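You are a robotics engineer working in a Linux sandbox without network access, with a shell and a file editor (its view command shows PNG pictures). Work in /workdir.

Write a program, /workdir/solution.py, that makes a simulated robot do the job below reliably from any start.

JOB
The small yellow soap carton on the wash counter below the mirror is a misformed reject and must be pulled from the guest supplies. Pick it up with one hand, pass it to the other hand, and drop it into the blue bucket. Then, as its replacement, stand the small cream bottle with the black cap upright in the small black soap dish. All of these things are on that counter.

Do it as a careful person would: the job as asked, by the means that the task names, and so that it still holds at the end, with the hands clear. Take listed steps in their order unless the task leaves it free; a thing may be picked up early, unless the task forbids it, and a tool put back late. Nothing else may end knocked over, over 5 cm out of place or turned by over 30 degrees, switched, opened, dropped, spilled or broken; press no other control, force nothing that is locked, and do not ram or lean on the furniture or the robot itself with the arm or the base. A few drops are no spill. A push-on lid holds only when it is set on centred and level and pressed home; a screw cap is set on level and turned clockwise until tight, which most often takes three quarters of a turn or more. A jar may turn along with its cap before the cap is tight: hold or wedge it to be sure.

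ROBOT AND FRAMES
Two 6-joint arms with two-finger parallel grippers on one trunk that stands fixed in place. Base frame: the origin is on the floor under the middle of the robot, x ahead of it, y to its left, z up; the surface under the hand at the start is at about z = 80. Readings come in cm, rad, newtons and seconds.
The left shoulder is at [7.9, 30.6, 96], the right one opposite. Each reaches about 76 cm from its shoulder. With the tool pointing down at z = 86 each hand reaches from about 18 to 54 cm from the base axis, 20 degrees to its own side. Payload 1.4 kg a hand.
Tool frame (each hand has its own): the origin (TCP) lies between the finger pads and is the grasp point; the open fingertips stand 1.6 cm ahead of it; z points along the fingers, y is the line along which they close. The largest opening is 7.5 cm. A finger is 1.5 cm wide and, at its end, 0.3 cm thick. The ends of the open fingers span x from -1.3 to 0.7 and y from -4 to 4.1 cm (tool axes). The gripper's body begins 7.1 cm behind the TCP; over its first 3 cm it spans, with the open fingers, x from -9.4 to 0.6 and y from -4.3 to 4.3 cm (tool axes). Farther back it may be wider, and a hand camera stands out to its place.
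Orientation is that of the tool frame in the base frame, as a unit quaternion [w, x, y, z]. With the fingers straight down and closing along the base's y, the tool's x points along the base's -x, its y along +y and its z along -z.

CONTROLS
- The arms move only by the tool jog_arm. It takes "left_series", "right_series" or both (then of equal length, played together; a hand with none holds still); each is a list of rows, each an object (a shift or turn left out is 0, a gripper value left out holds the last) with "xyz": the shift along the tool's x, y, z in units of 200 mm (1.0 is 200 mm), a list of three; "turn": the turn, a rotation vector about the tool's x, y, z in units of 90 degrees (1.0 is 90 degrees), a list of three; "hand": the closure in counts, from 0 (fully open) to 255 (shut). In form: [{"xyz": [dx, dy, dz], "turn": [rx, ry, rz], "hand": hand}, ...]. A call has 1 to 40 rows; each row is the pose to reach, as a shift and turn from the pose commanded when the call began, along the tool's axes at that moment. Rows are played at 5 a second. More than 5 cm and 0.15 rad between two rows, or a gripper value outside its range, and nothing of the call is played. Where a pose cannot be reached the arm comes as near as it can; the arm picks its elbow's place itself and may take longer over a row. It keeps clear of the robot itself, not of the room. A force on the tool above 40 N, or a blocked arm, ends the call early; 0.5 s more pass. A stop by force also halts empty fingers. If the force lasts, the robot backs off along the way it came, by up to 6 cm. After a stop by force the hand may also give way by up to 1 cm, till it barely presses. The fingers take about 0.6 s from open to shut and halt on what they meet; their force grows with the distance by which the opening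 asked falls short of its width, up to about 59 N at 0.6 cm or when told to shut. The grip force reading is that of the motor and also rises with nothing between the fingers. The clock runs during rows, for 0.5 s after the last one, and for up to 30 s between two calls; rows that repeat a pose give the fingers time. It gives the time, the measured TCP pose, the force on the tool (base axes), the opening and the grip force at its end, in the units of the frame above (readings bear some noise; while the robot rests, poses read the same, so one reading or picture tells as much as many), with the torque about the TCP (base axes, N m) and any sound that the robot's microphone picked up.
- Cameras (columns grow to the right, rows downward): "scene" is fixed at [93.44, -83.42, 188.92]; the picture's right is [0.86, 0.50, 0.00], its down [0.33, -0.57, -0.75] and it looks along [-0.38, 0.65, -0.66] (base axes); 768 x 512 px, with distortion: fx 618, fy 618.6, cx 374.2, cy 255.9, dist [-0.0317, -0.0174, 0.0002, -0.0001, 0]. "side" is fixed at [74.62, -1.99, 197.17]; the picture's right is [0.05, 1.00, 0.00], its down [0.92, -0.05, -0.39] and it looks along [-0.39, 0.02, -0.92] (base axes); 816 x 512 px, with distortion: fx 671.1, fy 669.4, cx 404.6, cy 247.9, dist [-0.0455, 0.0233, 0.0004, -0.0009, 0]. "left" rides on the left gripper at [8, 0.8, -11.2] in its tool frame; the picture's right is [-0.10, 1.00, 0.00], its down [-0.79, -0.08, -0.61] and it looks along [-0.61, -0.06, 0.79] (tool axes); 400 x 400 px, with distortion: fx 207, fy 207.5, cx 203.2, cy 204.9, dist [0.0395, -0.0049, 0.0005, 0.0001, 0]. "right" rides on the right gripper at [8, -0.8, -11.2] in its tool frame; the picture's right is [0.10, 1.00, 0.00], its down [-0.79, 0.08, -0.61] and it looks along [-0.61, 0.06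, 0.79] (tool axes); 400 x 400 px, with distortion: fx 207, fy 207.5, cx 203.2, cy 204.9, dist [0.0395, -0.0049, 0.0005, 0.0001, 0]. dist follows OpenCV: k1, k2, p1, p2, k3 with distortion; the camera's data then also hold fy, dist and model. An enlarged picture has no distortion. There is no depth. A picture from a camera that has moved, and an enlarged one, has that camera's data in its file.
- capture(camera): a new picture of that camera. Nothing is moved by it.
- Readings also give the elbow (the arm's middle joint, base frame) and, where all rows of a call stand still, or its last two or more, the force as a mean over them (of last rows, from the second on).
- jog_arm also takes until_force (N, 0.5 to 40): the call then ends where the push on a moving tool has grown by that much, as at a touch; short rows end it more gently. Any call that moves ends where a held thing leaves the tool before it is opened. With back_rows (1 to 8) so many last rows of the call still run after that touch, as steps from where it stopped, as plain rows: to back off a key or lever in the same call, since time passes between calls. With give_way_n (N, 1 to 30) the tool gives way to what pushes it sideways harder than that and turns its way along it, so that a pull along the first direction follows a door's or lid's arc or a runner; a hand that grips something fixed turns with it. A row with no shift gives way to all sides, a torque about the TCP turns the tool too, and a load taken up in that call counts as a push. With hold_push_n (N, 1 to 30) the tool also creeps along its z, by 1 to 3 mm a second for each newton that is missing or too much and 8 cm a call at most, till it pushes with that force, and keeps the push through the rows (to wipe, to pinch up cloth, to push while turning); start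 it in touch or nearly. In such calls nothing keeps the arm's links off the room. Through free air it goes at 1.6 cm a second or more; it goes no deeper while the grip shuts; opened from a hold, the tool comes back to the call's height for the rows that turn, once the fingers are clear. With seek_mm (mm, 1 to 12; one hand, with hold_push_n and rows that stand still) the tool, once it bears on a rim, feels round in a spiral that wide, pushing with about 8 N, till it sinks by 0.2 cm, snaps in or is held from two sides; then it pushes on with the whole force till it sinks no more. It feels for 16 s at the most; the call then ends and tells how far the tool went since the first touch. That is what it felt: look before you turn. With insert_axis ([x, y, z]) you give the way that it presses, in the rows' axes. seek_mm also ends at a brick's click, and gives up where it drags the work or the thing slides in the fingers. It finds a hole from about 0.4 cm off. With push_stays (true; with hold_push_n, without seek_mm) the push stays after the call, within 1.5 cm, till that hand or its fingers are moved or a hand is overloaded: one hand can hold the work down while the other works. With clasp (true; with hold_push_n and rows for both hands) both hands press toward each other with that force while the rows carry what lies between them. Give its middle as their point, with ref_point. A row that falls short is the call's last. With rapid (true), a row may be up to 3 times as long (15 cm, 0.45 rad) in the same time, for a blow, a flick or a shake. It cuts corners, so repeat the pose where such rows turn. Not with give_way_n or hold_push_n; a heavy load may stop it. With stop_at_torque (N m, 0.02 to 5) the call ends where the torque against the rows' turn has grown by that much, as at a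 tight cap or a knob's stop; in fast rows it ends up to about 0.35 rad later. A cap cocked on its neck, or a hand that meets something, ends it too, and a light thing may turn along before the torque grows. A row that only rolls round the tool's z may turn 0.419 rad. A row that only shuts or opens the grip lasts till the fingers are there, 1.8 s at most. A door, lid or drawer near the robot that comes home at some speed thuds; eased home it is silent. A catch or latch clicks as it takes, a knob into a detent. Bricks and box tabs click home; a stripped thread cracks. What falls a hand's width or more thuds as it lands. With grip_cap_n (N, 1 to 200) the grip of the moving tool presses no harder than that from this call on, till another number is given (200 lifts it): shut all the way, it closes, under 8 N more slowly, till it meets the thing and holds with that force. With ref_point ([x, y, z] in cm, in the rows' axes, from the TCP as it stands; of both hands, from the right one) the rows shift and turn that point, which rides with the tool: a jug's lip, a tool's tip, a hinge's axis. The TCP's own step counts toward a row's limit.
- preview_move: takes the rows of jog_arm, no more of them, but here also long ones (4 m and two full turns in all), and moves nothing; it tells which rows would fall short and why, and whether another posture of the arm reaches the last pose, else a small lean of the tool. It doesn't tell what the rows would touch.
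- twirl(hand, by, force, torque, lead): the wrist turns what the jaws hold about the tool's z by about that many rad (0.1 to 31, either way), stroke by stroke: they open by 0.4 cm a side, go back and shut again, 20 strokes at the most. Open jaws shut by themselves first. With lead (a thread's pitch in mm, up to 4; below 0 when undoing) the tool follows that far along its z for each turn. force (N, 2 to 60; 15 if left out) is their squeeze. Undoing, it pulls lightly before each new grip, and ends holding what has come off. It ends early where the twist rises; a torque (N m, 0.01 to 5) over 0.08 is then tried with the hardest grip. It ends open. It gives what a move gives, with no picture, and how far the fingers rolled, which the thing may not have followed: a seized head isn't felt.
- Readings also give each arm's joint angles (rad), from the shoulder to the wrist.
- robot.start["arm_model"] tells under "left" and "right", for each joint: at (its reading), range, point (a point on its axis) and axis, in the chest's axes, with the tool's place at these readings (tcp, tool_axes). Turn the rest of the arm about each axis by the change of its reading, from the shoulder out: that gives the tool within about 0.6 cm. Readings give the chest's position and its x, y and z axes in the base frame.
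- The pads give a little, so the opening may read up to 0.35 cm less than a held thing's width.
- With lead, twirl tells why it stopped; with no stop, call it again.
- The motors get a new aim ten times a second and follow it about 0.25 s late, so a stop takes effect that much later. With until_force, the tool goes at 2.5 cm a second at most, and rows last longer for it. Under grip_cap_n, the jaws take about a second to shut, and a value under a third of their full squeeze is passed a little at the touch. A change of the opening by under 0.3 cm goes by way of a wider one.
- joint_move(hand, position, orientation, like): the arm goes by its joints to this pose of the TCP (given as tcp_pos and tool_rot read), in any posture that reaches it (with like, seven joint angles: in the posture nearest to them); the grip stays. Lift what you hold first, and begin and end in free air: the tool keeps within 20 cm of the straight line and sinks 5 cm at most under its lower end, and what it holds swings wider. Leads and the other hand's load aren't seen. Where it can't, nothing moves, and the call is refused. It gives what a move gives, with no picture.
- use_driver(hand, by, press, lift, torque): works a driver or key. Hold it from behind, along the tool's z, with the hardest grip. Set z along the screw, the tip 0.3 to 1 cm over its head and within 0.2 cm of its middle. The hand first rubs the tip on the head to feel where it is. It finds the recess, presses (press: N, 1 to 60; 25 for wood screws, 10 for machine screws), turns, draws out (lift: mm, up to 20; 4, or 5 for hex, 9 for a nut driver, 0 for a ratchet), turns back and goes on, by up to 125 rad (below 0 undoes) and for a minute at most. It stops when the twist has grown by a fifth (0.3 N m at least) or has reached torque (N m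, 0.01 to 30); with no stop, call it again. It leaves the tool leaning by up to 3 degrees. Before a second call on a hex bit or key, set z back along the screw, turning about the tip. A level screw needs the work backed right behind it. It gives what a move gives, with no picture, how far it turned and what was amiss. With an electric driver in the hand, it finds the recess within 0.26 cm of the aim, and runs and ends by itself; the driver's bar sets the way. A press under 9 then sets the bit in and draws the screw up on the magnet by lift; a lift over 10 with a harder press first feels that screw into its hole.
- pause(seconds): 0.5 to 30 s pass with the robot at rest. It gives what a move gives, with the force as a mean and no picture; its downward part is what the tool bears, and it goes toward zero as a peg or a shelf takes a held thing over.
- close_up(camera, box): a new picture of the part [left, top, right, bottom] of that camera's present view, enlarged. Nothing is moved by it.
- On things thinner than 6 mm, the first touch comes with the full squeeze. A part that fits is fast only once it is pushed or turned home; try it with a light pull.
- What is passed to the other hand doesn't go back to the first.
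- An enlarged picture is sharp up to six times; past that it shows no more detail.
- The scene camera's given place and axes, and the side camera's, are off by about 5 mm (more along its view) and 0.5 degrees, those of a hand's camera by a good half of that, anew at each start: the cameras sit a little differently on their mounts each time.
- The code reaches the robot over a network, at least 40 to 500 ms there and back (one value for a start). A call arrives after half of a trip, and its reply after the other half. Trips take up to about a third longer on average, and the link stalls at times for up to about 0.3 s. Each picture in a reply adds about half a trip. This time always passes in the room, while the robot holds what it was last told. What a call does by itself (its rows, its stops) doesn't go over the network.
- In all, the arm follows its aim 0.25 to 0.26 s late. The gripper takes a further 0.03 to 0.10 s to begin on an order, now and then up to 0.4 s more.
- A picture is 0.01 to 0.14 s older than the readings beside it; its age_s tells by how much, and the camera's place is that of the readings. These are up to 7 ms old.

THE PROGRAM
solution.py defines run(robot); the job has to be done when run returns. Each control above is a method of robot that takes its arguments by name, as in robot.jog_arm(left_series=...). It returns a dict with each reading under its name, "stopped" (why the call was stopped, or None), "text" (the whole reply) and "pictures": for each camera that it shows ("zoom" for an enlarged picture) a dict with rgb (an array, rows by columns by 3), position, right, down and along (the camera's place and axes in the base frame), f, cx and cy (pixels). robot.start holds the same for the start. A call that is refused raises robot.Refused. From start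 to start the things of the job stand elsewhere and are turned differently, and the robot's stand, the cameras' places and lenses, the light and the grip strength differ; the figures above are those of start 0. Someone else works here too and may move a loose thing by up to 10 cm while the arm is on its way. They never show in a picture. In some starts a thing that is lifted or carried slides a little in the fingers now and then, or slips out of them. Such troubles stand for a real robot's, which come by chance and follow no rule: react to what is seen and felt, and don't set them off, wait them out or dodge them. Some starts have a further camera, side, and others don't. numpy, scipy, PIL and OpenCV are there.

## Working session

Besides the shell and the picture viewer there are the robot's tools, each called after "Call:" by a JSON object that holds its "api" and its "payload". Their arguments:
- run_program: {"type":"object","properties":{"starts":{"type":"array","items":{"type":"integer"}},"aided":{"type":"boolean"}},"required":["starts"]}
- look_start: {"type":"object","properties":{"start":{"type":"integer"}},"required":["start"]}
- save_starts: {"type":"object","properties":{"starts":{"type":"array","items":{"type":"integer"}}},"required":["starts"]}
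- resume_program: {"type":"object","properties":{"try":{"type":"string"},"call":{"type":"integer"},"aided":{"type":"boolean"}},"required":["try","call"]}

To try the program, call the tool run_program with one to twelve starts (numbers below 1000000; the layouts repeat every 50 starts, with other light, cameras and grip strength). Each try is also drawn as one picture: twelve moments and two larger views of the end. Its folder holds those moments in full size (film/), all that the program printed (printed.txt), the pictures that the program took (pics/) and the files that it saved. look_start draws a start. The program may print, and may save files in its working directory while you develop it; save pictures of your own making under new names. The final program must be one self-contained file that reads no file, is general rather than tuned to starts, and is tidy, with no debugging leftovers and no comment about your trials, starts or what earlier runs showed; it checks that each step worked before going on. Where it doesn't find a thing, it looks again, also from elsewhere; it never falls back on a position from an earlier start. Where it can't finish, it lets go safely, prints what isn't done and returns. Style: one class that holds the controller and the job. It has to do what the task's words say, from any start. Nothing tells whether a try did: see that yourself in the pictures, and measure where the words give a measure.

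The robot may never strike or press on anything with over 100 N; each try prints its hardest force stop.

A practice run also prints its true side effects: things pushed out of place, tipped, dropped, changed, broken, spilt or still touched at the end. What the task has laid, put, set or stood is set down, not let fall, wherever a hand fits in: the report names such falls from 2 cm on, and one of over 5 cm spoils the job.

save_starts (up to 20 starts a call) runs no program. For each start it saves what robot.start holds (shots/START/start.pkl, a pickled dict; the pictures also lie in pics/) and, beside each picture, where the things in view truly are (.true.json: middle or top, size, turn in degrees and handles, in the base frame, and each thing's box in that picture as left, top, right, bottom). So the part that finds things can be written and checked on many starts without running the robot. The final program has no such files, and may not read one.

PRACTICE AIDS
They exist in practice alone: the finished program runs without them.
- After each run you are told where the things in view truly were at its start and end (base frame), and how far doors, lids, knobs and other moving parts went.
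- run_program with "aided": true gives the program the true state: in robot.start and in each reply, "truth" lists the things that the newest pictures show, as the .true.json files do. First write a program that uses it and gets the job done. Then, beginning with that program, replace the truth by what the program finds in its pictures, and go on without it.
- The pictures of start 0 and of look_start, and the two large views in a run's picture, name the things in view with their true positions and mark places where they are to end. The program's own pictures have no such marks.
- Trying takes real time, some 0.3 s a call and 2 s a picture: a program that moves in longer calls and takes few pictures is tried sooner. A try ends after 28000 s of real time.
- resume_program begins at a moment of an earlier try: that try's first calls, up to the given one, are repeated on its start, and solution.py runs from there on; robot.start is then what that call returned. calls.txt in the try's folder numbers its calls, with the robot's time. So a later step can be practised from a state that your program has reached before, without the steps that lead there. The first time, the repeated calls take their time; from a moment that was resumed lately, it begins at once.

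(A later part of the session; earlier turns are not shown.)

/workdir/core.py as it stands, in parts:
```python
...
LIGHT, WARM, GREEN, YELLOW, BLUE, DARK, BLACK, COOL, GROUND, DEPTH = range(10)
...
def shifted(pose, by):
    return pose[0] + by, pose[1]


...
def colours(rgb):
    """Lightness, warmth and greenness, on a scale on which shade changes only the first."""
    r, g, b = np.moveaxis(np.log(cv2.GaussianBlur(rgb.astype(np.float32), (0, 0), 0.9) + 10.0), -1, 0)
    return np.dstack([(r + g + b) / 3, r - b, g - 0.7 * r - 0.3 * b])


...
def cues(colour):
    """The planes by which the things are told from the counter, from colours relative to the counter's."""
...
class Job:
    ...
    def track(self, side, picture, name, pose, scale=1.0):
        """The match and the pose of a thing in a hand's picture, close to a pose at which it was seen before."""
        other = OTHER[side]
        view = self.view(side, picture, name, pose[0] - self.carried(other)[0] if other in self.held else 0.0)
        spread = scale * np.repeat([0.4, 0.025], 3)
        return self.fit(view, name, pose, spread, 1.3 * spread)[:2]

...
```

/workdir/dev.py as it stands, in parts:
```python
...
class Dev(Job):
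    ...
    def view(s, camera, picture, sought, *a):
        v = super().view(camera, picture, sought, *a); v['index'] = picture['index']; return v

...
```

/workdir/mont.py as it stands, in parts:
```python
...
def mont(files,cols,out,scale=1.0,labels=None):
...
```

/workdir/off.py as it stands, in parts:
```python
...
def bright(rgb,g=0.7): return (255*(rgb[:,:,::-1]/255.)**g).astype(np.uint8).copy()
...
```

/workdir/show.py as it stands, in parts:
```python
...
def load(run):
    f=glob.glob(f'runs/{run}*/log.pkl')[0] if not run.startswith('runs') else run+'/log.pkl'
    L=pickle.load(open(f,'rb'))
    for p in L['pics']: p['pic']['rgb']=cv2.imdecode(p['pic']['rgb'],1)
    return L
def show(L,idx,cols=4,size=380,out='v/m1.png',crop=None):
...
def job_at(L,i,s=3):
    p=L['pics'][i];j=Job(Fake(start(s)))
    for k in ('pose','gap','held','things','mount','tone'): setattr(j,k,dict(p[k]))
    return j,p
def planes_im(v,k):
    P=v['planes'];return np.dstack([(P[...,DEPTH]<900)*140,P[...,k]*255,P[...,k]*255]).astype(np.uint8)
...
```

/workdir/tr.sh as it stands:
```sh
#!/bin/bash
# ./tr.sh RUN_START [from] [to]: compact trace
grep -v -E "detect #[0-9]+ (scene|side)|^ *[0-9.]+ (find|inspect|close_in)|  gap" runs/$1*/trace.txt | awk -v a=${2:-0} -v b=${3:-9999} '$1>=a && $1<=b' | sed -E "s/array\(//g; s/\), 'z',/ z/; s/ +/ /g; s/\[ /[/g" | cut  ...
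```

```bash
cd /workdir && sed -n 830,1213p core.py
```

```text
    def lose(self, side):
        """Note that a thing has left a hand; unless the other hand holds it, it is somewhere below."""
        name, grip = self.held.pop(side)
        if OTHER[side] not in self.held:
            self.things[name] = np.r_[compose(self.pose[side], grip)[0][:2], rests(name, UPRIGHT)[0]], np.eye(3)
            self.lost.add(name)

    def carried(self, side):
        """The pose of the thing in a hand."""
        return compose(self.pose[side], self.held[side][1])

    def follow(self, side, path, pace):
        """Run an arm along a path of joint angles, at most so many cm a row, leading each joint by its friction."""
        for count in range(6, 300):
            Q = path(eased(count))
            (P, R), _ = forward(side, Q)
            steps = np.linalg.norm(np.diff(P, axis=0), axis=1), 27.0 * np.linalg.norm(log(back(R[:-1]) @ R[1:]), axis=1)
            if np.max(steps) < pace:
                break
        else:
            raise RuntimeError(f"the {side} arm has no smooth way")
        lead = [self.drag[side]]
        for step in np.diff(Q, axis=0):
            lead.append(np.clip(lead[-1] + 4.0 * step, -PLAY, PLAY))
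        self.drag[side] = lead[-1]
        Q = Q + lead
        (P, R), _ = forward(side, np.r_[Q, Q[-1:]])
        for i in range(0, len(P) - 1, 40):
            shifts = (P[i + 1:i + 41] - P[i]) @ R[i] / 20.0
            turns = log(R[i].T @ R[i + 1:i + 41]) / (np.pi / 2)
            self.jog(side, [{"xyz": s.tolist(), "turn": t.tolist()} for s, t in zip(shifts, turns)])

    def move(self, side, target):
        """Move slowly in a straight line."""
        p, R = self.pose[side]

        def path(t):
            Q = inverse(side, (p + t[:, None] * (target[0] - p), R @ exp(t[:, None] * log(R.T @ target[1]))))
            Q[:, 2] = np.maximum(Q[:, 2], min(Q[0, 2], FOREARM_BEND + 0.15))
            return Q

        self.follow(side, path, 0.9)

    def settle(self, side, target):
        """Move in a straight line, then make up for what the joints' friction has left."""
        for _ in range(3):
            way, angle = apart(self.pose[side], target)
            if way < 0.25 and angle < 0.03:
                break
            self.move(side, target)

    def travel(self, side, target, upright=False):
        """Go to a pose on a curve that keeps clear of everything; upright keeps a held thing so, and low."""
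        p, R = self.pose[side]
        if max(apart((p, R), target) * np.array([1.0, 20.0])) < 1.5:
            return
        start, end = inverse(side, (p, R)), inverse(side, target)
        margin, skip = (4.0, ["dish"]) if upright else (6.0, [])

        def curve(t, bend):
            bulge = np.c_[3 * t * (1 - t) ** 2, 3 * t * t * (1 - t)] @ bend
            if upright:
                return inverse(side, (p + t[:, None] * (target[0] - p) + bulge[..., :3] * [12, 12, 0], R @ exp(t[:, None] * log(R.T @ target[1]))))
            return start + t[:, None] * (end - start) + bulge

        t = np.linspace(0.0, 1.0, 24)
        mean, spread = np.zeros((2, 6)), np.full((2, 6), 0.6)
        least = min(self.room(side, np.array([start, end]), skip=skip).min() - 0.7, 2.0)
        for i in range(24):
            bends = mean + spread * self.rng.normal(size=(80, 2, 6))
            bends[0] = mean
            Q = curve(t, bends)
            room = self.room(side, Q, skip=skip)
            cost = np.linalg.norm(np.diff(Q, axis=1), axis=-1).sum(-1) + np.square(np.maximum(margin - room, 0.0)).mean(-1)
            cost += 3.0 * np.maximum(least + 0.5 - room.min(-1), 0.0)
            order = np.argsort(cost)
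            if i >= 7 and room[order[0]].min() > least:
                break
            mean, spread = bends[order[:10]].mean(0), 1.25 * bends[order[:10]].std(0)
        else:
            raise RuntimeError(f"the {side} arm has no free way")
        self.follow(side, lambda t: curve(t, bends[order[0]]), 1.4 if upright else 2.1 if side in self.held else 3.0)
        short = apart(self.pose[side], target)[0]
        if short > 3.5:
            raise RuntimeError(f"the {side} arm was held up on its way")
        if short > 0.6:
            self.move(side, target)

    def close_in(self, side, name, seen, grip, way, stages):
        """Bring a hand along a way to a grip in a thing's frame, looking again at each stage; returns the thing's pose."""
        self.way_out[side] = compose(seen, grip)[0] + way
        for stage in stages:
            for _ in range(3):
                self.settle(side, shifted(compose(seen, grip), stage * way))
                old, (score, seen) = seen, self.track(side, self.picture(side), name, seen)
                if score < SURE[name] - 0.03 or apart(old, seen)[0] > 2.0:
                    self.lost.add(name)
                    raise RuntimeError(f"the {side} hand does not see the {name} where it was")
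                shift, angle = apart(self.pose[side], shifted(compose(seen, grip), stage * way))
                if shift < 0.45 and angle < 0.08:
                    break
        if shift > 0.8:
            raise RuntimeError(f"the {side} hand did not get to its place")
        return seen

    def withdraw(self, side):
        """Back off from close work, drawing in toward the shoulder where the arm would else be overstretched."""
        if side in self.way_out:
            p, R = self.way_out.pop(side), self.pose[side][1]
            P = p + np.arange(8.0)[:, None] * turn("z", bearing(shoulder(side) - p))[:, 0]
            self.move(side, (P[np.minimum(slack(inverse(side, (P, R[None].repeat(8, 0)))), 0.5).argmax()], R))

    def park(self, side):
        position, heading, pitch = PARK[side]
        self.withdraw(side)
        self.travel(side, (np.array(position), tool_frame(heading, pitch)))

    def open(self, side, gap=OPEN):
        self.held.pop(side, None)
        if abs(self.gap[side] - gap) > 0.2:
            self.jog(side, [{"hand": round(255 * (1.0 - gap / OPEN))}] * 2)

    def grasp(self, side, name, pose, width):
        """Shut a hand on a thing that is seen at a pose, and check that it holds it by that width."""
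        p, R = compose(invert(self.pose[side]), pose)
        if not standing(name, pose):   # the fingers turn it square to themselves
            across = R @ (R[1] * (np.abs(R[1]) > 0.7 if name == "carton" else [1, 1, 0]))
            R = exp(np.cross(across / np.linalg.norm(across), [0.0, 1.0, 0.0])) @ R
        self.jog(side, [{"hand": 255}] * 4, grip_cap_n=GRIP_FORCE)
        if not width - 0.6 < self.gap[side] < width + 0.4:
            raise RuntimeError(f"the {side} hand shut to {self.gap[side]:.1f} cm on the {name}")
        self.held[side] = name, (p * [1, 0, 1], R)
        self.width[side] = self.gap[side]
        self.things.pop(name, None)
        self.lost.discard(name)

    def release(self, side, tool, rest):
        """Lower a hand to a pose at which what it holds rests on something, let go and back off."""
        name = self.held[side][0]
        self.move(side, shifted(tool, -0.5 * UP))
        self.things[name] = rest
        self.way_out[side] = self.pose[side][0] + way_off(tool, standing(name, rest))
        self.open(side)
        self.withdraw(side)

    # ---- the job ----

    def prepare(self):
        earlier = {side: self.picture(side) for side in SIGN}
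        self.park("right")
        self.calibrate("right", earlier["right"])
        self.edge = np.mean([counter_edge(self.view(camera, self.picture(camera), "bucket")) for camera in self.fixed])
        self.require("bucket")
        self.park("left")
        self.calibrate("left", earlier["left"])
        self.ready = True

    def pick(self, wanted):
        """Pick a thing up from the counter, or first what is in its way."""
        for _ in range(4):
            side, name = self.choose(wanted)
            planned = self.things[name]
            self.park(OTHER[side])
            self.open(side, self.opening(name))
            tool, way, room = self.best_grip(side, name)
            if room < 0.0:
                self.lost.add(name)
                raise RuntimeError(f"the {side} hand cannot get at the {name}")
            self.travel(side, shifted(tool, way))
            self.survey([other for other in self.things if other != name])
            seen = self.sight(side, name)
            grip = compose(invert(planned), tool)
            shift, angle = apart(planned, self.things[name])
            if shift < 2.5 and angle < 0.2 and self.grip_room(side, name, compose(self.things[name], grip), way) > min(1.5, room - 0.5):
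                break
        else:
            self.lost.add(name)
            raise RuntimeError(f"the {side} hand is not sure where the {name} is")
        if self.discarded and side == "right" and self.in_dish():
            return
        rest = self.things[name]
        lying = name == "bottle" and not standing(name, rest)
        seen = self.close_in(side, name, seen, grip, way, (1.0,) if lying else (0.45, 0.0))
        if lying:
            self.settle(side, compose(seen, grip))
        if name == "carton":
            self.grasp(side, name, seen, CARTON[np.abs(grip[1][:, 1]).argmax()])
        else:
            self.grasp(side, name, (seen[0], rest[1]), 2 * DRUMS[name][0])
        self.way_out[side] = self.pose[side][0] + (4.0 if standing(name, rest) else 6.0) * UP
        self.withdraw(side)
        gripped = self.held[side][1]
        self.inspect(side)
        slide, swing = apart(gripped, self.held[side][1])
        if slide > 1.2 or swing > 0.4:
            lowest = [thing_balls(name, pose)[:, 2].min() for pose in (seen, self.carried(side))]
            self.release(side, shifted(self.pose[side], (lowest[0] - lowest[1]) * UP), rest)
            raise RuntimeError(f"the {name} slid in the fingers")

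    def set_down(self, side):
        """Leave a held thing on a free spot of the counter."""
        name, grip = self.held[side]
        rest = self.free_spot(side)
        upright = standing(name, rest) and standing(name, compose(self.pose[side], grip))
        self.travel(side, shifted(compose(rest, invert(grip)), 3.0 * UP), upright)
        self.inspect(side)
        self.release(side, compose(rest, invert(self.held[side][1])), rest)

    def hand_over(self):
        """Pass the carton from the right hand to the left."""
        self.park("left")
        give, take = self.meeting("right")
        self.travel("right", give)
        self.inspect("right")
        self.open("left", TAKING_GAP)
        tool = compose(self.carried("right"), take)
        way = -TAKING_WAY * tool[1][:, 2]
        self.travel("left", shifted(tool, way))
        picture = self.picture("left")
        guesses = [shifted(self.carried("right"), tool[1] @ (0.8 * down, across, 0.6 * down))
                   for down in (0.0, -2.0, 2.0) for across in (0.0, -2.0, 2.0, -4.0, 4.0)]
        _, seen = max((self.track("left", picture, "carton", guess, 2.0) for guess in guesses), key=lambda result: result[0])
        score, seen = self.track("left", picture, "carton", seen)
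        if score < SURE["carton"]:
            raise RuntimeError("the left hand does not see the carton")
        self.grasp("left", "carton", self.close_in("left", "carton", seen, take, way, (1.0, 0.4, 0.0)), CARTON[2])
        del self.way_out["left"]
        self.way_out["right"] = self.pose["right"][0] - 6.0 * self.pose["right"][1][:, 2]
        self.passed = True
        self.open("right")

    def drop(self):
        """Let the carton fall into the bucket from the left hand."""
        self.park("right")
        self.inspect("left")
        self.require("bucket")
        for _ in range(3):
            middle = self.things["bucket"][0]

            def poses(x):
                R = tool_frame(x[:, 3], x[:, 4], x[:, 5])
                return middle + x[:, :3] - R @ self.held["left"][1][0], R

            def merit(x):
                tool = poses(x)
                room = self.room("left", inverse("left", tool), OPEN)
                return np.minimum(room, 5.5) - 0.3 * np.hypot(x[:, 0], x[:, 1]) - 0.1 * x[:, 2] - 3.0 * np.abs(tool[1][:, 2, 1])

            P, R = poses(self.search(merit, [-4.0, -4.0, 15.0, -1.2, 0.3, -0.5], [4.0, 4.0, 28.0, 0.6, 1.4, 0.5], 1000)[0][None])
            self.travel("left", (P[0], R[0]))
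            self.survey(["bucket"])
            if np.linalg.norm((self.carried("left")[0] - self.things["bucket"][0])[:2]) < 6.5:
                break
        else:
            raise RuntimeError("the left hand did not get over the bucket")
        self.jog("left", [{}])
        self.heard = ""
        self.lose("left")
        self.open("left")
        self.park("left")
        if "thud" not in self.heard or "carton" in self.survey():
            raise RuntimeError("the carton may have missed the bucket")
        del self.things["carton"]
        self.discarded = True

    def carry_to_dish(self):
        """Carry the bottle low until the dish is in full view; returns where that is seen, and the bottle's pose in it."""
        seat = (DISH_FLOOR - DRUMS["dish"][2] + DRUMS["bottle"][2]) * UP
        spins = turn("z", np.arange(72) * np.pi / 36)
        height = np.clip((self.carried("right")[0] - self.things["dish"][0] - seat)[2], 3.5, 5.0) * UP
        for _ in range(6):
            planned = self.things["dish"]
            P, R = tools = compose((planned[0] + seat, spins), invert(self.held["right"][1]))
            away = way_off(tools, True)
            offset = (self.carried("right")[0] - planned[0]) * [1, 1, 0]
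            far = np.linalg.norm(offset) > 12.0   # then stop short of the rim, in case the bottle slides on the way
            stop = P + height + (9.0 * offset / np.linalg.norm(offset) if far else away * [0.5, 0.5, 0.0])
            joints = [inverse("right", (places, R)) for places in (stop, P + height, P, P + away)]
            room = np.min([self.room("right", q, OPEN, ("dish", "bottle", "counter")) for q in joints], 0)
            i = (np.minimum(room, 5.0) - np.linalg.norm(log(self.pose["right"][1].T @ R), axis=1)).argmax()
            if room[i] < 0.3:
                self.set_down("right")
                raise RuntimeError("the right hand cannot get at the dish with this grip")
            self.travel("right", (stop[i], R[i]), upright=True)
            self.inspect("right")
            if far:
                self.survey(["dish"])
                continue
            seen = self.sight("right", "dish", 10.0)
            if apart(planned, seen)[0] < 3.5:
                return seen, (seat, spins[i])
        raise RuntimeError("the dish is not where it was")

    def stand_bottle(self):
        """Set the held bottle down in the dish, and check that it stands there."""
        dish, seated = self.carry_to_dish()

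        def tool():
            return compose((compose(dish, seated)[0], seated[1]), invert(self.held["right"][1]))

        dish = self.close_in("right", "dish", dish, compose(invert(dish), tool()), 3.0 * UP, (0.45,))
        self.inspect("right")
        self.release("right", tool(), compose(self.things["dish"], seated))
        if not self.in_dish():
            raise RuntimeError("the bottle does not stand in the dish")

    def in_dish(self):
        """Whether the right hand's camera shows the bottle standing in the dish; that ends the job."""
        if self.over_dish("bottle"):
            bottle, dish = self.sight("right", "bottle"), self.sight("right", "dish")
            beyond, beside, _ = np.abs((bottle[0] - dish[0]) @ turn("z", bearing(self.pose["right"][1][:, 2])))
            self.placed = standing("bottle", bottle) and beyond < 4.2 and beside < 2.2
        return self.placed

    def step(self):
        """Do the next part of the job."""
        if not self.ready:
            self.prepare()
        elif self.held:
            side, (name, grip) = next(iter(self.held.items()))
            capped = max(grip[1][[0, 2], 2]) < -0.3   # the bottle's cap is up when the hand leans as it should
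            if name == "carton" and side == "right":
                self.hand_over()
            elif name == "carton" and self.passed:
                self.drop()
            elif side == "right" and self.discarded and capped and ("dish" not in self.lost or self.survey(["dish"])):
                self.stand_bottle()
            else:
                self.set_down(side)
        elif self.discarded:
            if "dish" in self.lost or "dish" not in self.things:
                self.require("dish")
            self.require("bottle")
            self.pick("bottle")
        elif self.find("carton"):
            self.pick("carton")
        elif self.passed and distance(self.things["carton"][0] + 25.0 * UP, "bucket", self.things["bucket"]) < 0.0:
            del self.things["carton"]
            self.discarded = True
        else:
            raise LookupError("the carton is nowhere to be seen")

    def recover(self):
        """Free the hands from close work."""
        for side in list(self.way_out):
            if side not in self.held:
                self.open(side, TAKING_GAP if self.held and side == "left" else OPEN)
            self.withdraw(side)

    def finish(self):
        """Leave nothing in the hands, take them clear, and tell what is not done."""
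        for side in ("right", "left", "right", "left"):
            try:
                self.recover()
                if side in self.held:
                    self.set_down(side)
                self.park(side)
            except RuntimeError as trouble:
                print("While clearing up:", trouble)
        for done, what in ((self.passed, "pass the carton to the other hand"), (self.discarded, "drop the carton into the bucket"),
                           (self.placed, "stand the bottle in the soap dish")):
            if not done:
                print("Not done:", what)

    def run(self):
        setbacks = 0
        for _ in range(30):
            try:
                self.recover()
                self.step()
            except RuntimeError as trouble:
                print("Setback:", trouble)
                setbacks += 1
            except LookupError as trouble:
                print("Giving up:", trouble)
                break
            if self.placed or setbacks > 11:
                break
        self.finish()


def run(robot):
    Job(robot).run()
```

```bash
cd /workdir && export OMP_NUM_THREADS=1 OPENBLAS_NUM_THREADS=1 MALLOC_TRIM_THRESHOLD_=1000000000 MALLOC_MMAP_THRESHOLD_=1000000000; python show.py 022_start53 24-29; ./tr.sh 022_start53 | sed -n 1,80p | cut -c1-200 | tail -45; awk 'length>125 {print FILENAME": "FNR": "length}' core.py | wc -l; python -m pyflakes core.py 2>&1 | head
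```

```text
 60.3 travel left ([24., 42., 106.] z [0.43, 0. , -0.9 ]))
 60.3 open right 7.5
 60.3 travel right ([49.29, -17.38, 88.61] z [0.41, 0.4 , -0.82]))
 68.1 detect #15 right carton 0.98 [49.27 -13.97 81.03] err [-0.03 0.33 0.23] swing [0.7 0.9 -0. ]
 68.1 travel left ([24., 42., 106.] z [0.43, 0. , -0.9 ]))
 68.1 open right 7.5
 68.1 travel right ([48. , -15.13, 88.54] z [0.42, 0.39, -0.82]))
 73.5 detect #17 right carton 0.95 [49.22 -14.27 81.2 ] err [-0.08 0.03 0.4 ] swing [1. 1.5 -0. ]
 77.0 move right at [47.98 -15.19 85.6 ] off [0.18 0.15 0.47] 1.0 F [1.3 1.5 2.3]
 78.9 move right at [47.68 -15.35 85.11] off [-0.12 -0.01 -0.02] 0.2 F [-1.4 0.2 1. ]
 78.9 fit #18 right carton 0.98 [49.12 -14.2 80.98] err [-0.18 0.1 0.18] swing [-0.2 -0.2 -0. ]
 81.5 move right at [48. -15.31 82.06] off [0.1 0.08 0.06] 0.3 F [-0.6 0.2 2.6]
 81.5 fit #19 right carton 0.96 [49.25 -14.17 80.87] err [-0.05 0.13 0.07] swing [-1.2 -1.3 0. ]
 81.5 grasp right carton ([49.26, -14.17, 80.88] z [0. , 0.01, 1. ])) 4.2
 88.3 move right at [47.74 -15.54 87.39] off [-0.23 -0.07 -0.47] 0.7 F [-0.2 1.5 -3.5]
 88.3 fit #20 right carton 0.76 [48.92 -14.35 86.49] err [-0.08 0.05 0.19] swing [0.7 0.7 -0. ]
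 88.3 fit #20 right carton 0.76 [48.84 -14.46 86.54] err [-0.16 -0.06 0.24] swing [0.6 0.9 -0. ]
 88.3 grip [-0.88 0.05 1.68] [2. -145. 1.] true [-0.8 -0.06 1.85] tilt 1
 88.3 hand_over
 88.3 travel left ([24., 42., 106.] z [0.43, 0. , -0.9 ]))
 88.3 travel right ([49.92, -12.52, 89.5 ] z [0.19, 0.9 , -0.39]))
 96.7 fit #21 right carton 0.82 [50.15 -10.37 90.16] err [-0.35 0.03 0.16] swing [-1.1 -0.9 -0.8]
 96.7 fit #21 right carton 0.83 [50.15 -10.25 90.21] err [-0.35 0.15 0.21] swing [-1.2 -1.2 -1. ]
 96.7 grip [-1.05 0.18 1.81] [1. -144. -1.] true [-0.89 -0.12 1.9 ] tilt 34
 96.7 open left 4.6
 98.6 travel left ([43.27, -2.91, 92.44] z [0.67, -0.71, -0.22]))
 108.5 fit #22 left carton 0.60 [50.44 -9.33 88.35] err [0.04 1.07 -1.55] swing [0.9 1.4 0. ]
 108.5 fit #22 left carton 0.00 [49.71 -11.38 91.72] err [-0.69 -0.98 1.82] swing [-0. -0. -0.]
 108.5 fit #22 left carton 0.73 [50.6 -9.46 88.31] err [0.2 0.94 -1.59] swing [1.1 1.7 0. ]
 108.5 fit #22 left carton 0.00 [49.24 -12.34 93.41] err [-1.16 -1.94 3.51] swing [0. 0. -0.]
 108.5 fit #22 left carton 0.77 [50.34 -9.43 88.29] err [-0.06 0.97 -1.61] swing [0.2 -0.4 -0. ]
 108.5 fit #22 left carton 0.57 [50.16 -9.08 88.45] err [-0.24 1.32 -1.45] swing [1.2 1.7 0. ]
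 108.5 fit #22 left carton 0.00 [50.04 -9.71 92.76] err [-0.36 0.69 2.86] swing [0. 0. 0.]
 108.5 fit #22 left carton 0.60 [50.3 -9.18 88.38] err [-0.1 1.22 -1.52] swing [0.8 1.6 0. ]
 108.5 fit #22 left carton 0.00 [49.57 -10.67 94.45] err [-0.83 -0.27 4.55] swing [0. 0. -0.]
 108.5 fit #22 left carton 0.49 [51.34 -7.98 89.36] err [0.94 2.42 -0.54] swing [1.5 1.5 -0. ]
 108.5 fit #22 left carton 0.72 [51.96 -10.55 88. ] err [1.56 -0.15 -1.9 ] swing [-0.5 -2.5 0. ]
 108.5 fit #22 left carton 0.00 [49.37 -13.05 90.68] err [-1.03 -2.65 0.78] swing [0. 0. 0.]
 108.5 fit #22 left carton 0.73 [50.53 -9.91 88.04] err [0.13 0.49 -1.86] swing [0.4 0.4 -0. ]
 108.5 fit #22 left carton 0.00 [48.91 -14.02 92.36] err [-1.49 -3.62 2.46] swing [-0. 0. -0.]
 108.5 fit #22 left carton 0.72 [50.33 -9.79 88.07] err [-0.07 0.61 -1.83] swing [0.3 -0.2 0. ]
 108.5 fit #22 left carton 0.70 [50.23 -9.26 88.33] err [-0.17 1.14 -1.57] swing [-0.1 0.4 -0. ]
 112.2 move left at [43.61 -1.79 90.81] off [0.31 0.05 0.14] 0.7 F [0.7 -0.1 2.7]
 114.1 move left at [43.26 -1.9 90.53] off [-0.04 -0.06 -0.14] 0.2 F [2.3 -1.2 -2.9]
 114.1 fit #23 left carton 0.64 [50.07 -8.77 88.58] err [-0.33 1.73 -1.32] swing [-0.4 -0.4 -0. ]
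18
python3.13: No module named pyflakes
```

View /workdir/v/m1.png

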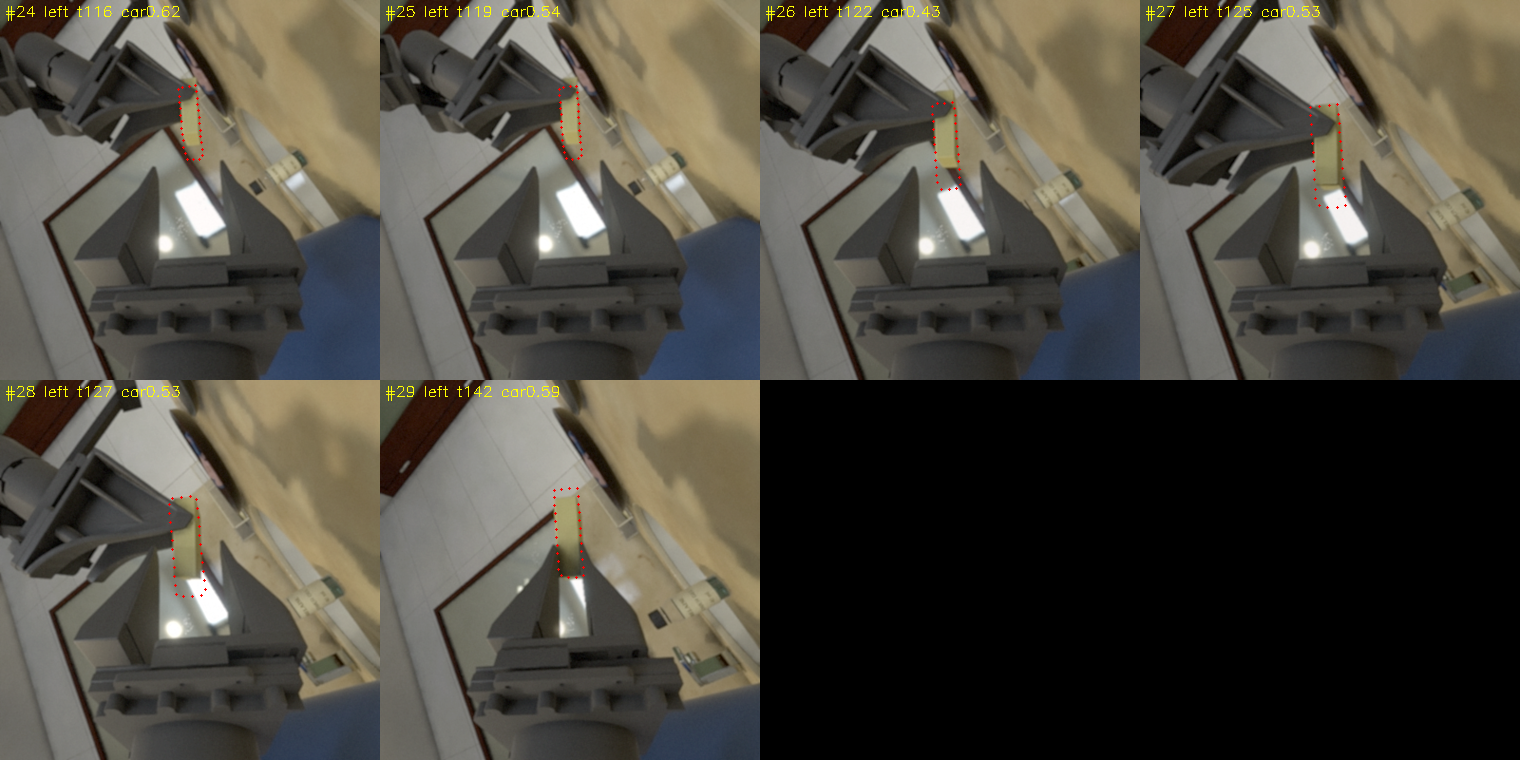

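```bash
cd /workdir && cat show.py; cat t_det.py; cat t_marg.py; ls runs | tr '\n' ' '
```

```text
from off import *
import glob
def load(run):
    f=glob.glob(f'runs/{run}*/log.pkl')[0] if not run.startswith('runs') else run+'/log.pkl'
    L=pickle.load(open(f,'rb'))
    for p in L['pics']: p['pic']['rgb']=cv2.imdecode(p['pic']['rgb'],1)
    return L
def show(L,idx,cols=4,size=380,out='v/m1.png',crop=None):
    ims=[];lab=[]
    for i in idx:
        p=L['pics'][i];rgb=p['pic']['rgb'];sc=size/rgb.shape[1]*(400/crop if crop else 1)
        im=cv2.resize(bright(rgb),None,fx=sc,fy=sc,interpolation=cv2.INTER_CUBIC);t=f'#{i} {p["cam"]} t{p["t"]:.0f}'
        best={}
        for f in L['fits']:
            if f['index']==i and f['score']>best.get(f['name'],dict(score=-9))['score']: best[f['name']]=f
        for f in best.values(): draw(rgb,f['lens'],f['name'],f['pose'],None,sc,im);t+=f' {f["name"][:3]}{f["score"]:.2f}'
        if crop: x=int((200-crop/2)*sc);im=im[0:size,x:x+size]
        ims.append(im);lab.append(t)
    mont(ims,cols,out,1,lab)
def job_at(L,i,s=3):
    p=L['pics'][i];j=Job(Fake(start(s)))
    for k in ('pose','gap','held','things','mount','tone'): setattr(j,k,dict(p[k]))
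    return j,p
def planes_im(v,k):
    P=v['planes'];return np.dstack([(P[...,DEPTH]<900)*140,P[...,k]*255,P[...,k]*255]).astype(np.uint8)
if __name__=='__main__':
    L=load(sys.argv[1]);idx=[]
    for a in sys.argv[2].split(','):
        idx+=list(range(int(a.split('-')[0]),int(a.split('-')[-1])+1))
    if 'hand' in sys.argv: idx=[i for i in idx if i<len(L['pics']) and L['pics'][i]['cam'] in SIGN]
    show(L,idx,5 if len(idx)>8 else min(4,len(idx)),300 if len(idx)>8 else 380,crop=280 if 'crop' in sys.argv else None)
from show import *
L=load(sys.argv[1]);name=sys.argv[3] if len(sys.argv)>3 else 'bottle'
NAMES = {'carton': 'soap box', 'bottle': 'shower gel bottle', 'dish': 'soap dish', 'bucket': 'bucket'}
L['fits']=[];idx=[]
for grp in sys.argv[2].split(','):
    a=[int(x) for x in grp.split('-')];M=[]
    for i in range(a[0],a[-1]+1):
        j,p=job_at(L,i);j.lost=set(p['lost']);j.edge=p['edge']
        v=j.view(p['cam'],p['pic'],name);r=j.detect(v,name,13.0);M.append(r);idx.append(i)
        T=[t for t in p['truth'] or [] if t['name']==NAMES[name] and 'centre' in t];T=np.array(T[0]['centre']) if T else np.zeros(3)
        print(i,p['cam'],[(round(float(x[0]),2),(x[2][0]-T).round(1).tolist(),int(vertical(x[2]))) for x in r[:3]])
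        if r: L['fits'].append(dict(index=i,name=name,score=r[0][0],pose=r[0][1],lens={k:x for k,x in v.items() if k!='planes'}))
    s,P=consensus(M);print('  ->',round(s,2),(P[0]-T).round(1),vertical(P))
show(L,idx,5 if len(idx)>8 else min(4,len(idx)),300 if len(idx)>8 else 380)
from show import *
from collections import defaultdict
NAMES = {'carton': 'soap box', 'bottle': 'shower gel bottle', 'dish': 'soap dish', 'bucket': 'bucket'}
S=defaultdict(list)
for run in sorted(sum([glob.glob(f'runs/{r}_start*') for r in sys.argv[1].split(',')],[])):
    L=pickle.load(open(run+'/log.pkl','rb'));best={}
    for f in L['fits']:
        k=f['index'],f['name'],f['how']
        if f['score']>best.get(k,dict(score=-9))['score']: best[k]=f
    for (i,n,how),f in best.items():
        p=L['pics'][i]
        if n=='carton' and n in p['lost'] : continue
        inhand=p['held'].get(p['cam'],[0])[0]==n
        S[p['cam'],n,'inhand' if inhand else how].append((round(float(f['score']),2),run[5:].replace('start',''),i))
for k in sorted(S): v=sorted(S[k]);print(k,len(v),'med',v[len(v)//2][0],' '.join(f'{a}@{b}#{c}' for a,b,c in v[:4]))
002_start3 003_start3 004_start0 004_start3 005_start10 005_start14 005_start17 005_start4 005_start8 005_start9 006_start3 007_start3 007_start9 008_start0 008_start1 008_start12 008_start3 009_start1 009_start2 009_start4 009_start5 009_start6 009_start7 009_start8 009_start9 010_start10 010_start11 010_start13 010_start14 011_start1 011_start10 011_start11 011_start12 011_start13 011_start2 012_start14 012_start15 012_start16 012_start17 012_start18 012_start19 013_start0 013_start14 013_start16 013_start18 013_start3 013_start7 014_start54 014_start55 015_start0 015_start11 015_start14 015_start15 015_start2 015_start7 016_start10 016_start13 016_start14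 016_start5 017_start14 017_start17 017_start6 018_start19 018_start6 018_start64 019_start50 019_start52 019_start56 019_start57 019_start61 019_start64 019_start65 019_start69 020_start64 021_start64 022_start100 022_start114 022_start53 022_start55 022_start62 022_start63 022_start64 022_start68 
```

```bash
cd /workdir && cat dev.py
```

```text
# ---------------- development tail ----------------
import pickle, time, traceback
np.set_printoptions(precision=2, suppress=True, linewidth=200)
NAMES = {'carton': 'soap box', 'bottle': 'shower gel bottle', 'dish': 'soap dish', 'bucket': 'bucket'}
OPTS = dict()


class Dev(Job):
    def __init__(s, robot):
        s.last = robot.start; s.t = 0; s.pics = []; s.fits = []; s.truth = None; s.fmax = 0
        super().__init__(robot)
        if OPTS.get('noside') and 'side' in s.fixed: s.fixed.remove('side')
        jog = robot.jog_arm
        def spy(**k):
            r = jog(**k); s.t = r['time_s']; s.last = r
            extra = {a: b for a, b in r.items() if not any(a.endswith(e) for e in ('_pos', '_rot', '_force', '_moment', '_width', 'angles', '_elbow', 'pictures', 'text', 'time_s', 'position', 'axes', 'truth', 'z of', 'mean force', 'so far')) and b}
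            F = max(np.linalg.norm(r[h + '_wrist_force']) for h in SIGN); s.fmax = max(s.fmax, F)
            if F > 13: s.say('  FORCE', r['left_wrist_force'], r['right_wrist_force'])
            if extra: s.say('  reply', extra.get('stopped'), extra.get('heard'), r['left_gripper_width'], r['right_gripper_width'])
            return r
        close = robot.close_up
        def spy2(**k):
            r = close(**k); s.truth = r.get('truth'); return r
        class R: pass
        s.robot = R(); s.robot.jog_arm = spy; s.robot.close_up = spy2; s.robot.Refused = robot.Refused; s.robot.start = robot.start
        s.robot.pause = robot.pause

    def say(s, *a): s.lines.append(f'{s.t:6.1f} ' + ' '.join(str(x) for x in a))
    lines = []

    def picture(s, camera):
        p = super().picture(camera)
        s.pics.append(dict(cam=camera, pic=p, t=s.t, pose=dict(s.pose), gap=dict(s.gap), held=dict(s.held), things=dict(s.things), mount=dict(s.mount), tone=dict(s.tone), lost=set(s.lost), edge=s.edge, truth=s.truth))
        p['index'] = len(s.pics) - 1
        return p

    def view(s, camera, picture, sought, *a):
        v = super().view(camera, picture, sought, *a); v['index'] = picture['index']; return v

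    def note(s, view, name, r, how):
        if r[1] is None: s.say(f'  {how} #{view["index"]} {view["camera"]} {name} none'); return
        s.fits.append(dict(index=view['index'], name=name, score=r[0], pose=r[1], how=how, lens={k: v for k, v in view.items() if k != 'planes'}))
        T = [t for t in s.pics[view['index']]['truth'] or [] if t['name'] == NAMES.get(name) and 'centre' in t]
        err = r[2][0] - T[0]['centre'] if T else ''
        s.say(f'  {how} #{view["index"]} {view["camera"]} {name} {r[0]:.2f}', r[2][0], 'err', err, 'swing', np.degrees(log(r[1][1] @ r[2][1].T)).round(1))

    depth = 0
    def detect(s, view, name, *a):
        s.depth += 1; r = super().detect(view, name, *a); s.depth -= 1; s.note(view, name, r[0] if r else (0, None, None), 'detect'); return r

    def fit(s, view, name, *a, **k):
        r = super().fit(view, name, *a, **k)
        if not s.depth: s.note(view, name, r, 'fit')
        return r

    def move(s, side, target, *a, **k):
        import sys
        if sys._getframe(1).f_code.co_name == 'travel': s.say('  short %.1f' % apart(s.pose[side], target)[0])
        try: super().move(side, target, *a, **k)
        finally: s.say('  move', side, 'at', s.pose[side][0], 'off', s.pose[side][0] - target[0], '%.1f' % np.degrees(apart(s.pose[side], target)[1]), 'F', np.array(s.last[side + '_wrist_force']))


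def topple(s):
    """Practice only: skip the carton, and let go of the bottle while it leans, so that it falls."""
    s.prepare(); s.passed = s.discarded = True; s.survey(); s.require('bottle')
    while 'right' not in s.held:
        try: s.recover(); s.require('bottle'); s.pick('bottle')
        except RuntimeError: pass
    rng = np.random.default_rng(int(s.things['dish'][0][0] * 100))
    g = s.held['right'][1]
    for k in range(999):
        u = rng.uniform(0.1, 0.6); P = (1 - u) * s.pose['right'][0] + u * s.things['dish'][0]; P[2] = 85.0; P[0] = np.clip(P[0], 52, 57)
        if OPTS['topple'] == 2: P = s.things['dish'][0] + np.r_[rng.uniform(-3, 3, 2), 5.2]
        elif np.linalg.norm((P - s.things['carton'][0])[:2]) < 12 and k < 500: continue
        R = exp(0.5 * turn('z', rng.uniform(0, 6.3))[:, 0]) @ turn('z', rng.uniform(0, 6.3))
        tool = compose((P, R), invert(g))
        if s.room('right', inverse('right', tool), OPEN, ('bottle', 'counter')) > 2: break
    try:
        s.travel('right', shifted(tool, 2.5 * UP), True); s.move('right', tool)
        s.jog('right', [{'hand': 0}] * 4)
    except RuntimeError: pass
    s.held = {}; s.lost.add('bottle'); s.things['bottle'] = P, np.eye(3)
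    s.way_out['right'] = s.pose['right'][0] + way_off(s.pose['right'], True); s.say('TOPPLED')


def wrap(name):
    def f(s, *a, **k):
        if name != 'recover': s.say(name, *[x if isinstance(x, (str, float)) else (x[0], 'z', x[1][:, 2]) if isinstance(x, tuple) and len(x) == 2 and hasattr(x[1], 'shape') else '' for x in a])
        try: r = getattr(Job, name)(s, *a, **k)
        except RuntimeError as e:
            if not hasattr(e, 'said'): e.said = 1; s.say('!!', e)
            raise
        if name in ('grasp', 'open'): s.say('  gap', s.gap)
        if name == 'inspect':
            T = [t for t in s.truth or [] if t['name'] == NAMES[s.held[a[0]][0]] and 'centre' in t]
            s.say('  grip', s.held[a[0]][1][0], np.degrees(log(s.held[a[0]][1][1])).round(0), 'true', (T[0]['centre'] - s.pose[a[0]][0]) @ s.pose[a[0]][1] if T else '', 'tilt', T[0]['tilt'] if T else '')
        if name == 'calibrate': s.say('  mount', s.mount[a[0]])
        return r
    setattr(Dev, name, f)
for n in 'find pick set_down release hand_over drop stand_bottle travel grasp open inspect calibrate close_in recover'.split(): wrap(n)


def run(robot):
    j = Dev(robot)
    try:
        if OPTS.get('topple'): topple(j)
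        j.run()
    except Exception: print(traceback.format_exc()[-600:])
    finally:
        open('trace.txt', 'w').write('\n'.join(j.lines) + '\n')
        for p in j.pics: p['pic'] = dict(p['pic'], rgb=cv2.imencode('.png', p['pic']['rgb'])[1])
        pickle.dump(dict(pics=j.pics, fits=j.fits), open('log.pkl', 'wb'))
        print('END', j.t, 'passed', j.passed, 'discarded', j.discarded, 'placed', j.placed, 'pics', len(j.pics), 'F %.0f' % j.fmax)
```

```bash
cd /workdir && export OMP_NUM_THREADS=1 OPENBLAS_NUM_THREADS=1 MALLOC_TRIM_THRESHOLD_=1000000000 MALLOC_MMAP_THRESHOLD_=1000000000; cat > t_y.py <<'E'
from show import *
L=load(sys.argv[1]);ims=[];lab=[]
for i in map(int,sys.argv[2].split(',')):
    j,p=job_at(L,i);j.lost=set(p['lost'])
    v=j.view(p['cam'],p['pic'],'carton')
    c=colours(p['pic']['rgb'])-j.tone[p['cam']]
    raw=cues(c)[YELLOW]
    ims+= [bright(p['pic']['rgb']),np.dstack([raw*255]*3).astype(np.uint8),planes_im(v,YELLOW)];lab+=[str(i),'raw','closed']
    for uv in eval(sys.argv[3]): print(i,uv,c[uv[1],uv[0]].round(2))
mont(ims,3,'v/m1.png',1,lab)
E
python t_y.py 022_start53 22,26 "[(196,140),(196,165),(196,185),(160,200),(140,220),(280,100)]"
```

```text
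22 (196, 140) [-0.76 -0.24  0.  ]
22 (196, 165) [-1.14  0.06 -0.14]
22 (196, 185) [-0.14 -0.41  0.03]
22 (160, 200) [-1.02 -0.31  0.01]
22 (140, 220) [-0.94 -0.52  0.  ]
22 (280, 100) [-0.08 -0.02  0.  ]
26 (196, 140) [ 0.17 -0.07  0.09]
26 (196, 165) [0.18 0.03 0.09]
26 (196, 185) [-0.12 -0.39  0.03]
26 (160, 200) [-1.01 -0.27 -0.  ]
26 (140, 220) [-0.89 -0.5  -0.01]
26 (280, 100) [-0.02 -0.02  0.  ]
```

View /workdir/v/m1.png

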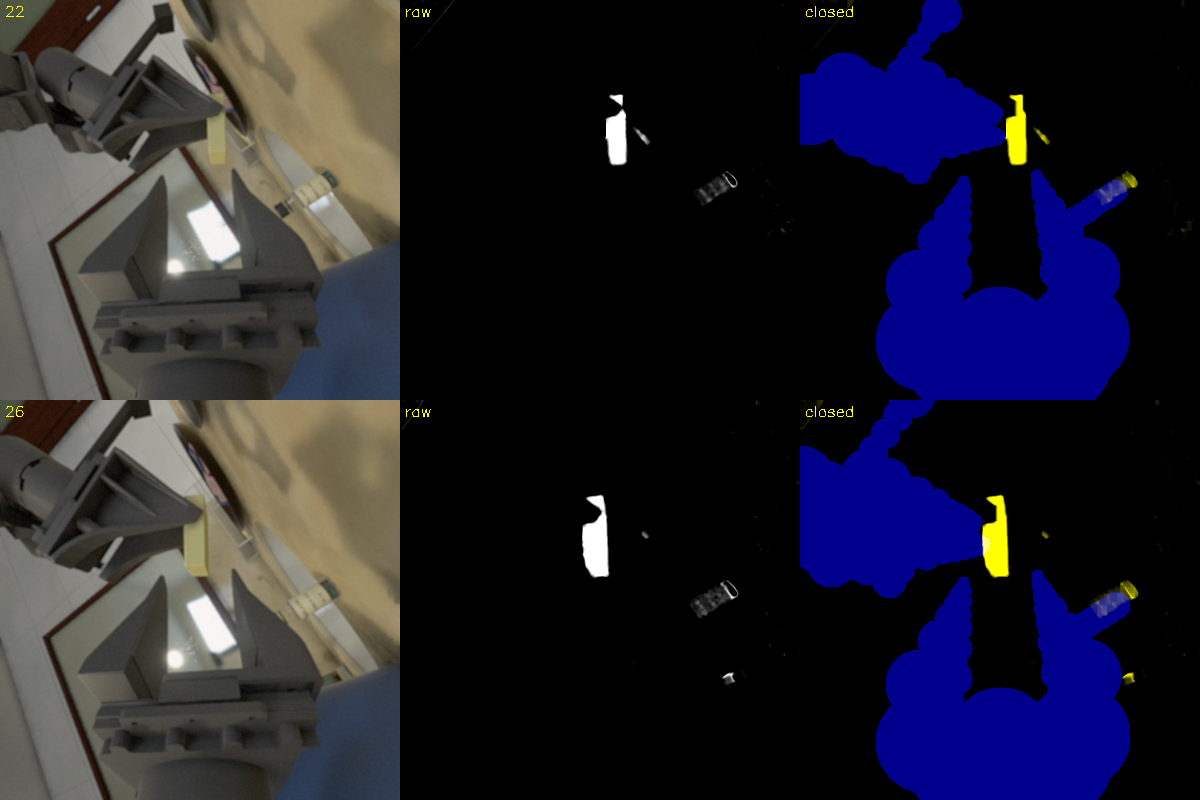

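```bash
cd /workdir && export OMP_NUM_THREADS=1 OPENBLAS_NUM_THREADS=1 MALLOC_TRIM_THRESHOLD_=1000000000 MALLOC_MMAP_THRESHOLD_=1000000000; ./tr.sh 022_start53 112 145 | cut -c1-170; cat t_trk.py; cat > t_y2.py <<'E'
from show import *
L=load(sys.argv[1]);F=[]
for i in map(int,sys.argv[2].split(',')):
    j,p=job_at(L,i);j.lost=set(p['lost'])
    f=[f for f in L['fits'] if f['index']==i][-1]
    R=j.pose['left'][1]
    res=[j.track('left',p['pic'],'carton',shifted(f['pose'],R@np.array([0.8*d+0.6*e,0,0.6*d-0.8*e])),1.5) for d in (-1.5,0,1.5) for e in (-1.5,0,1.5)]
    res=[j.track('left',p['pic'],'carton',r[1]) for r in res]
    print(i,round(f['score'],2),[(round(float(r[0]),2),((r[1][0]-f['pose'][0])@R).round(1).tolist()) for r in sorted(res,key=lambda r:-r[0])[:4]])
    r=max(res,key=lambda r:r[0]);F.append(dict(f,score=r[0],pose=r[1]))
L['fits']=F;show(L,[f['index'] for f in F],4,380,crop=280)
E
python t_y2.py 022_start53 22,23,24,25,26,27,28
```

```text
 112.2 move left at [43.61 -1.79 90.81] off [0.31 0.05 0.14] 0.7 F [0.7 -0.1 2.7]
 114.1 move left at [43.26 -1.9 90.53] off [-0.04 -0.06 -0.14] 0.2 F [2.3 -1.2 -2.9]
 114.1 fit #23 left carton 0.64 [50.07 -8.77 88.58] err [-0.33 1.73 -1.32] swing [-0.4 -0.4 -0. ]
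 116.5 move left at [43.19 -1.29 91.05] off [0.05 0.05 0.14] 0.3 F [3.2 -2.6 -1.9]
 116.5 fit #24 left carton 0.62 [49.94 -8.32 88.64] err [-0.46 2.18 -1.26] swing [-1. -0.1 0. ]
 118.9 move left at [42.95 -0.92 90.91] off [-0.07 -0.04 -0.04] 0.2 F [-0.4 -1.4 2. ]
 118.9 fit #25 left carton 0.54 [49.78 -8.16 88.59] err [-0.62 2.34 -1.21] swing [0.2 -0.4 0. ]
 122.3 move left at [46.56 -4.72 89.68] off [-0.1 0.06 0.03] 0.1 F [-3.2 3.4 2.3]
 122.3 fit #26 left carton 0.43 [49.55 -8.19 88.86] err [-0.85 2.31 -0.94] swing [-0.1 -1.1 -0. ]
 125.0 move left at [48.96 -7.5 89.19] off [-0.01 -0.01 0.13] 0.1 F [-2.8 1.9 1.2]
 125.0 fit #27 left carton 0.53 [49.35 -8.9 88.5 ] err [-1.05 1.6 -1.3 ] swing [-0.3 -1.1 0. ]
 127.4 move left at [48.84 -8.2 88.54] off [0.06 0.01 -0.15] 0.4 F [-2.3 2.6 2.4]
 127.4 fit #28 left carton 0.53 [49.32 -9.06 88.29] err [-1.08 1.44 -1.51] swing [-0.7 -0.2 0. ]
 127.4 grasp left carton ([49.32, -9.06, 88.29] z [-0.29, -0.44, 0.85])) 1.7
 130.8 open right
 132.2 open right 7.5
 135.1 move right at [48.68 -17.84 92.01] off [-0.18 0.07 -0.05] 0.5 F [-0.8 1. -2.1]
 135.1 drop
 135.1 travel right ([32., -32., 106.] z [0.41, 0.15, -0.9 ]))
 141.6 fit #29 left carton 0.54 [50.03 -9.62 88.45] err [-0.37 0.98 -1.35] swing [0.4 0.2 1. ]
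 141.6 fit #29 left carton 0.59 [51.28 -10.82 88.11] err [0.88 -0.22 -1.69] swing [-0.4 -0. -1.6]
 141.6 grip [0.02 -0.06 1.7 ] [37. 100. -99.] true [-0.4 -1.56 2.44] tilt 32
 141.6 travel left ([57.92, 20.56, 116.56] z [0.89, -0.03, -0.46]))
"""offline: replay close-in picture sequences with track"""
from show import *
import os
from multiprocessing import Pool
def one(run):
    L=load('runs/'+run);out=[];P=L['pics'];seq=None
    for i,p in enumerate(P):
        cam=p['cam'];F=[f for f in L['fits'] if f['index']==i]
        if cam not in SIGN or not F: 
            seq=None;continue
        j,p=job_at(L,i);n=F[0]['name'];f=max(F,key=lambda f:f['score'])
        if n=='fingers' or (cam in j.held and j.held[cam][0]==n): continue
        T=[t for t in p['truth'] or [] if t['name']==NAMES[n] and 'centre' in t]
        if seq and seq[0]==(cam,n) and p['t']-seq[2]<8.5:
            sc,seen=j.track(cam,p['pic'],n,seq[1]);d=apart(seen,f['pose']);m=apart(seen,seq[1])
            out.append((cam,n,sc,f['score'],d[0],m[0],np.degrees(m[1]),f'{run} #{i}'))
        elif cam=='left' and 'right' in j.held:
            g=[shifted(j.carried('right'),j.pose['left'][1]@(.8*d,k,.6*d)) for d in (0,-2,2) for k in (0,-2,2,-4,4)]
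            _,seen=max((j.track(cam,p['pic'],n,x,2.0) for x in g),key=lambda r:r[0]);sc,seen=j.track(cam,p['pic'],n,seen)
            m=apart(seen,g[0]);out.append((cam,'first',sc,f['score'],apart(seen,f['pose'])[0],m[0],np.degrees(m[1]),f'{run} #{i}'))
        else: seen=f['pose']
        seq=((cam,n),seen,p['t'])
    return out
if __name__=='__main__':
    runs=sorted(r for r in os.listdir('runs') if any(r.startswith(a) for a in sys.argv[1].split(',')))
    with Pool(2) as pool: R=[x for o in pool.map(one,runs,1) for x in o]
    for key in sorted({r[:2] for r in R}):
        A=np.array([r[2:7] for r in R if r[:2]==key]);print(key,len(A),'score new/old, diff to old, step cm, step deg: min',A.min(0),'med',np.median(A,0),'max',A.max(0))
    for r in R:
        if r[2]<SURE.get(r[1],.6)+.05: print(r[7],r[:2],np.array(r[2:7]))
22 0.7 [(0.88, [-0.3, 0.1, 1.4]), (0.86, [-0.3, 0.1, 1.5]), (0.79, [0.1, 0.0, 0.5]), (0.71, [-0.0, -0.0, -0.2])]
23 0.64 [(0.87, [0.2, -0.1, 2.8]), (0.83, [0.3, -0.1, 2.5]), (0.74, [0.3, -0.0, -0.2]), (0.67, [0.7, 0.0, -0.1])]
24 0.62 [(0.88, [0.2, -0.1, 3.4]), (0.74, [0.7, -0.0, 1.5]), (0.74, [0.3, -0.0, 0.2]), (0.69, [-0.2, -0.1, 0.2])]
25 0.54 [(0.88, [0.2, -0.1, 3.5]), (0.73, [0.4, -0.0, 0.1]), (0.7, [-0.2, -0.1, 0.2]), (0.7, [-0.1, -0.1, 0.2])]
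26 0.43 [(0.84, [0.2, -0.1, 3.6]), (0.65, [0.2, -0.1, 0.5]), (0.6, [-0.0, -0.1, 0.3]), (0.6, [0.3, -0.1, 0.5])]
27 0.53 [(0.8, [-0.6, -0.1, 3.0]), (0.78, [-0.7, -0.2, 3.2]), (0.67, [-0.2, -0.1, 0.6]), (0.66, [-0.1, -0.1, 0.0])]
28 0.53 [(0.63, [-0.2, -0.1, 0.4]), (0.58, [-0.3, -0.1, 0.8]), (0.57, [0.0, -0.0, 0.0]), (0.56, [-0.4, -0.1, 0.5])]
```

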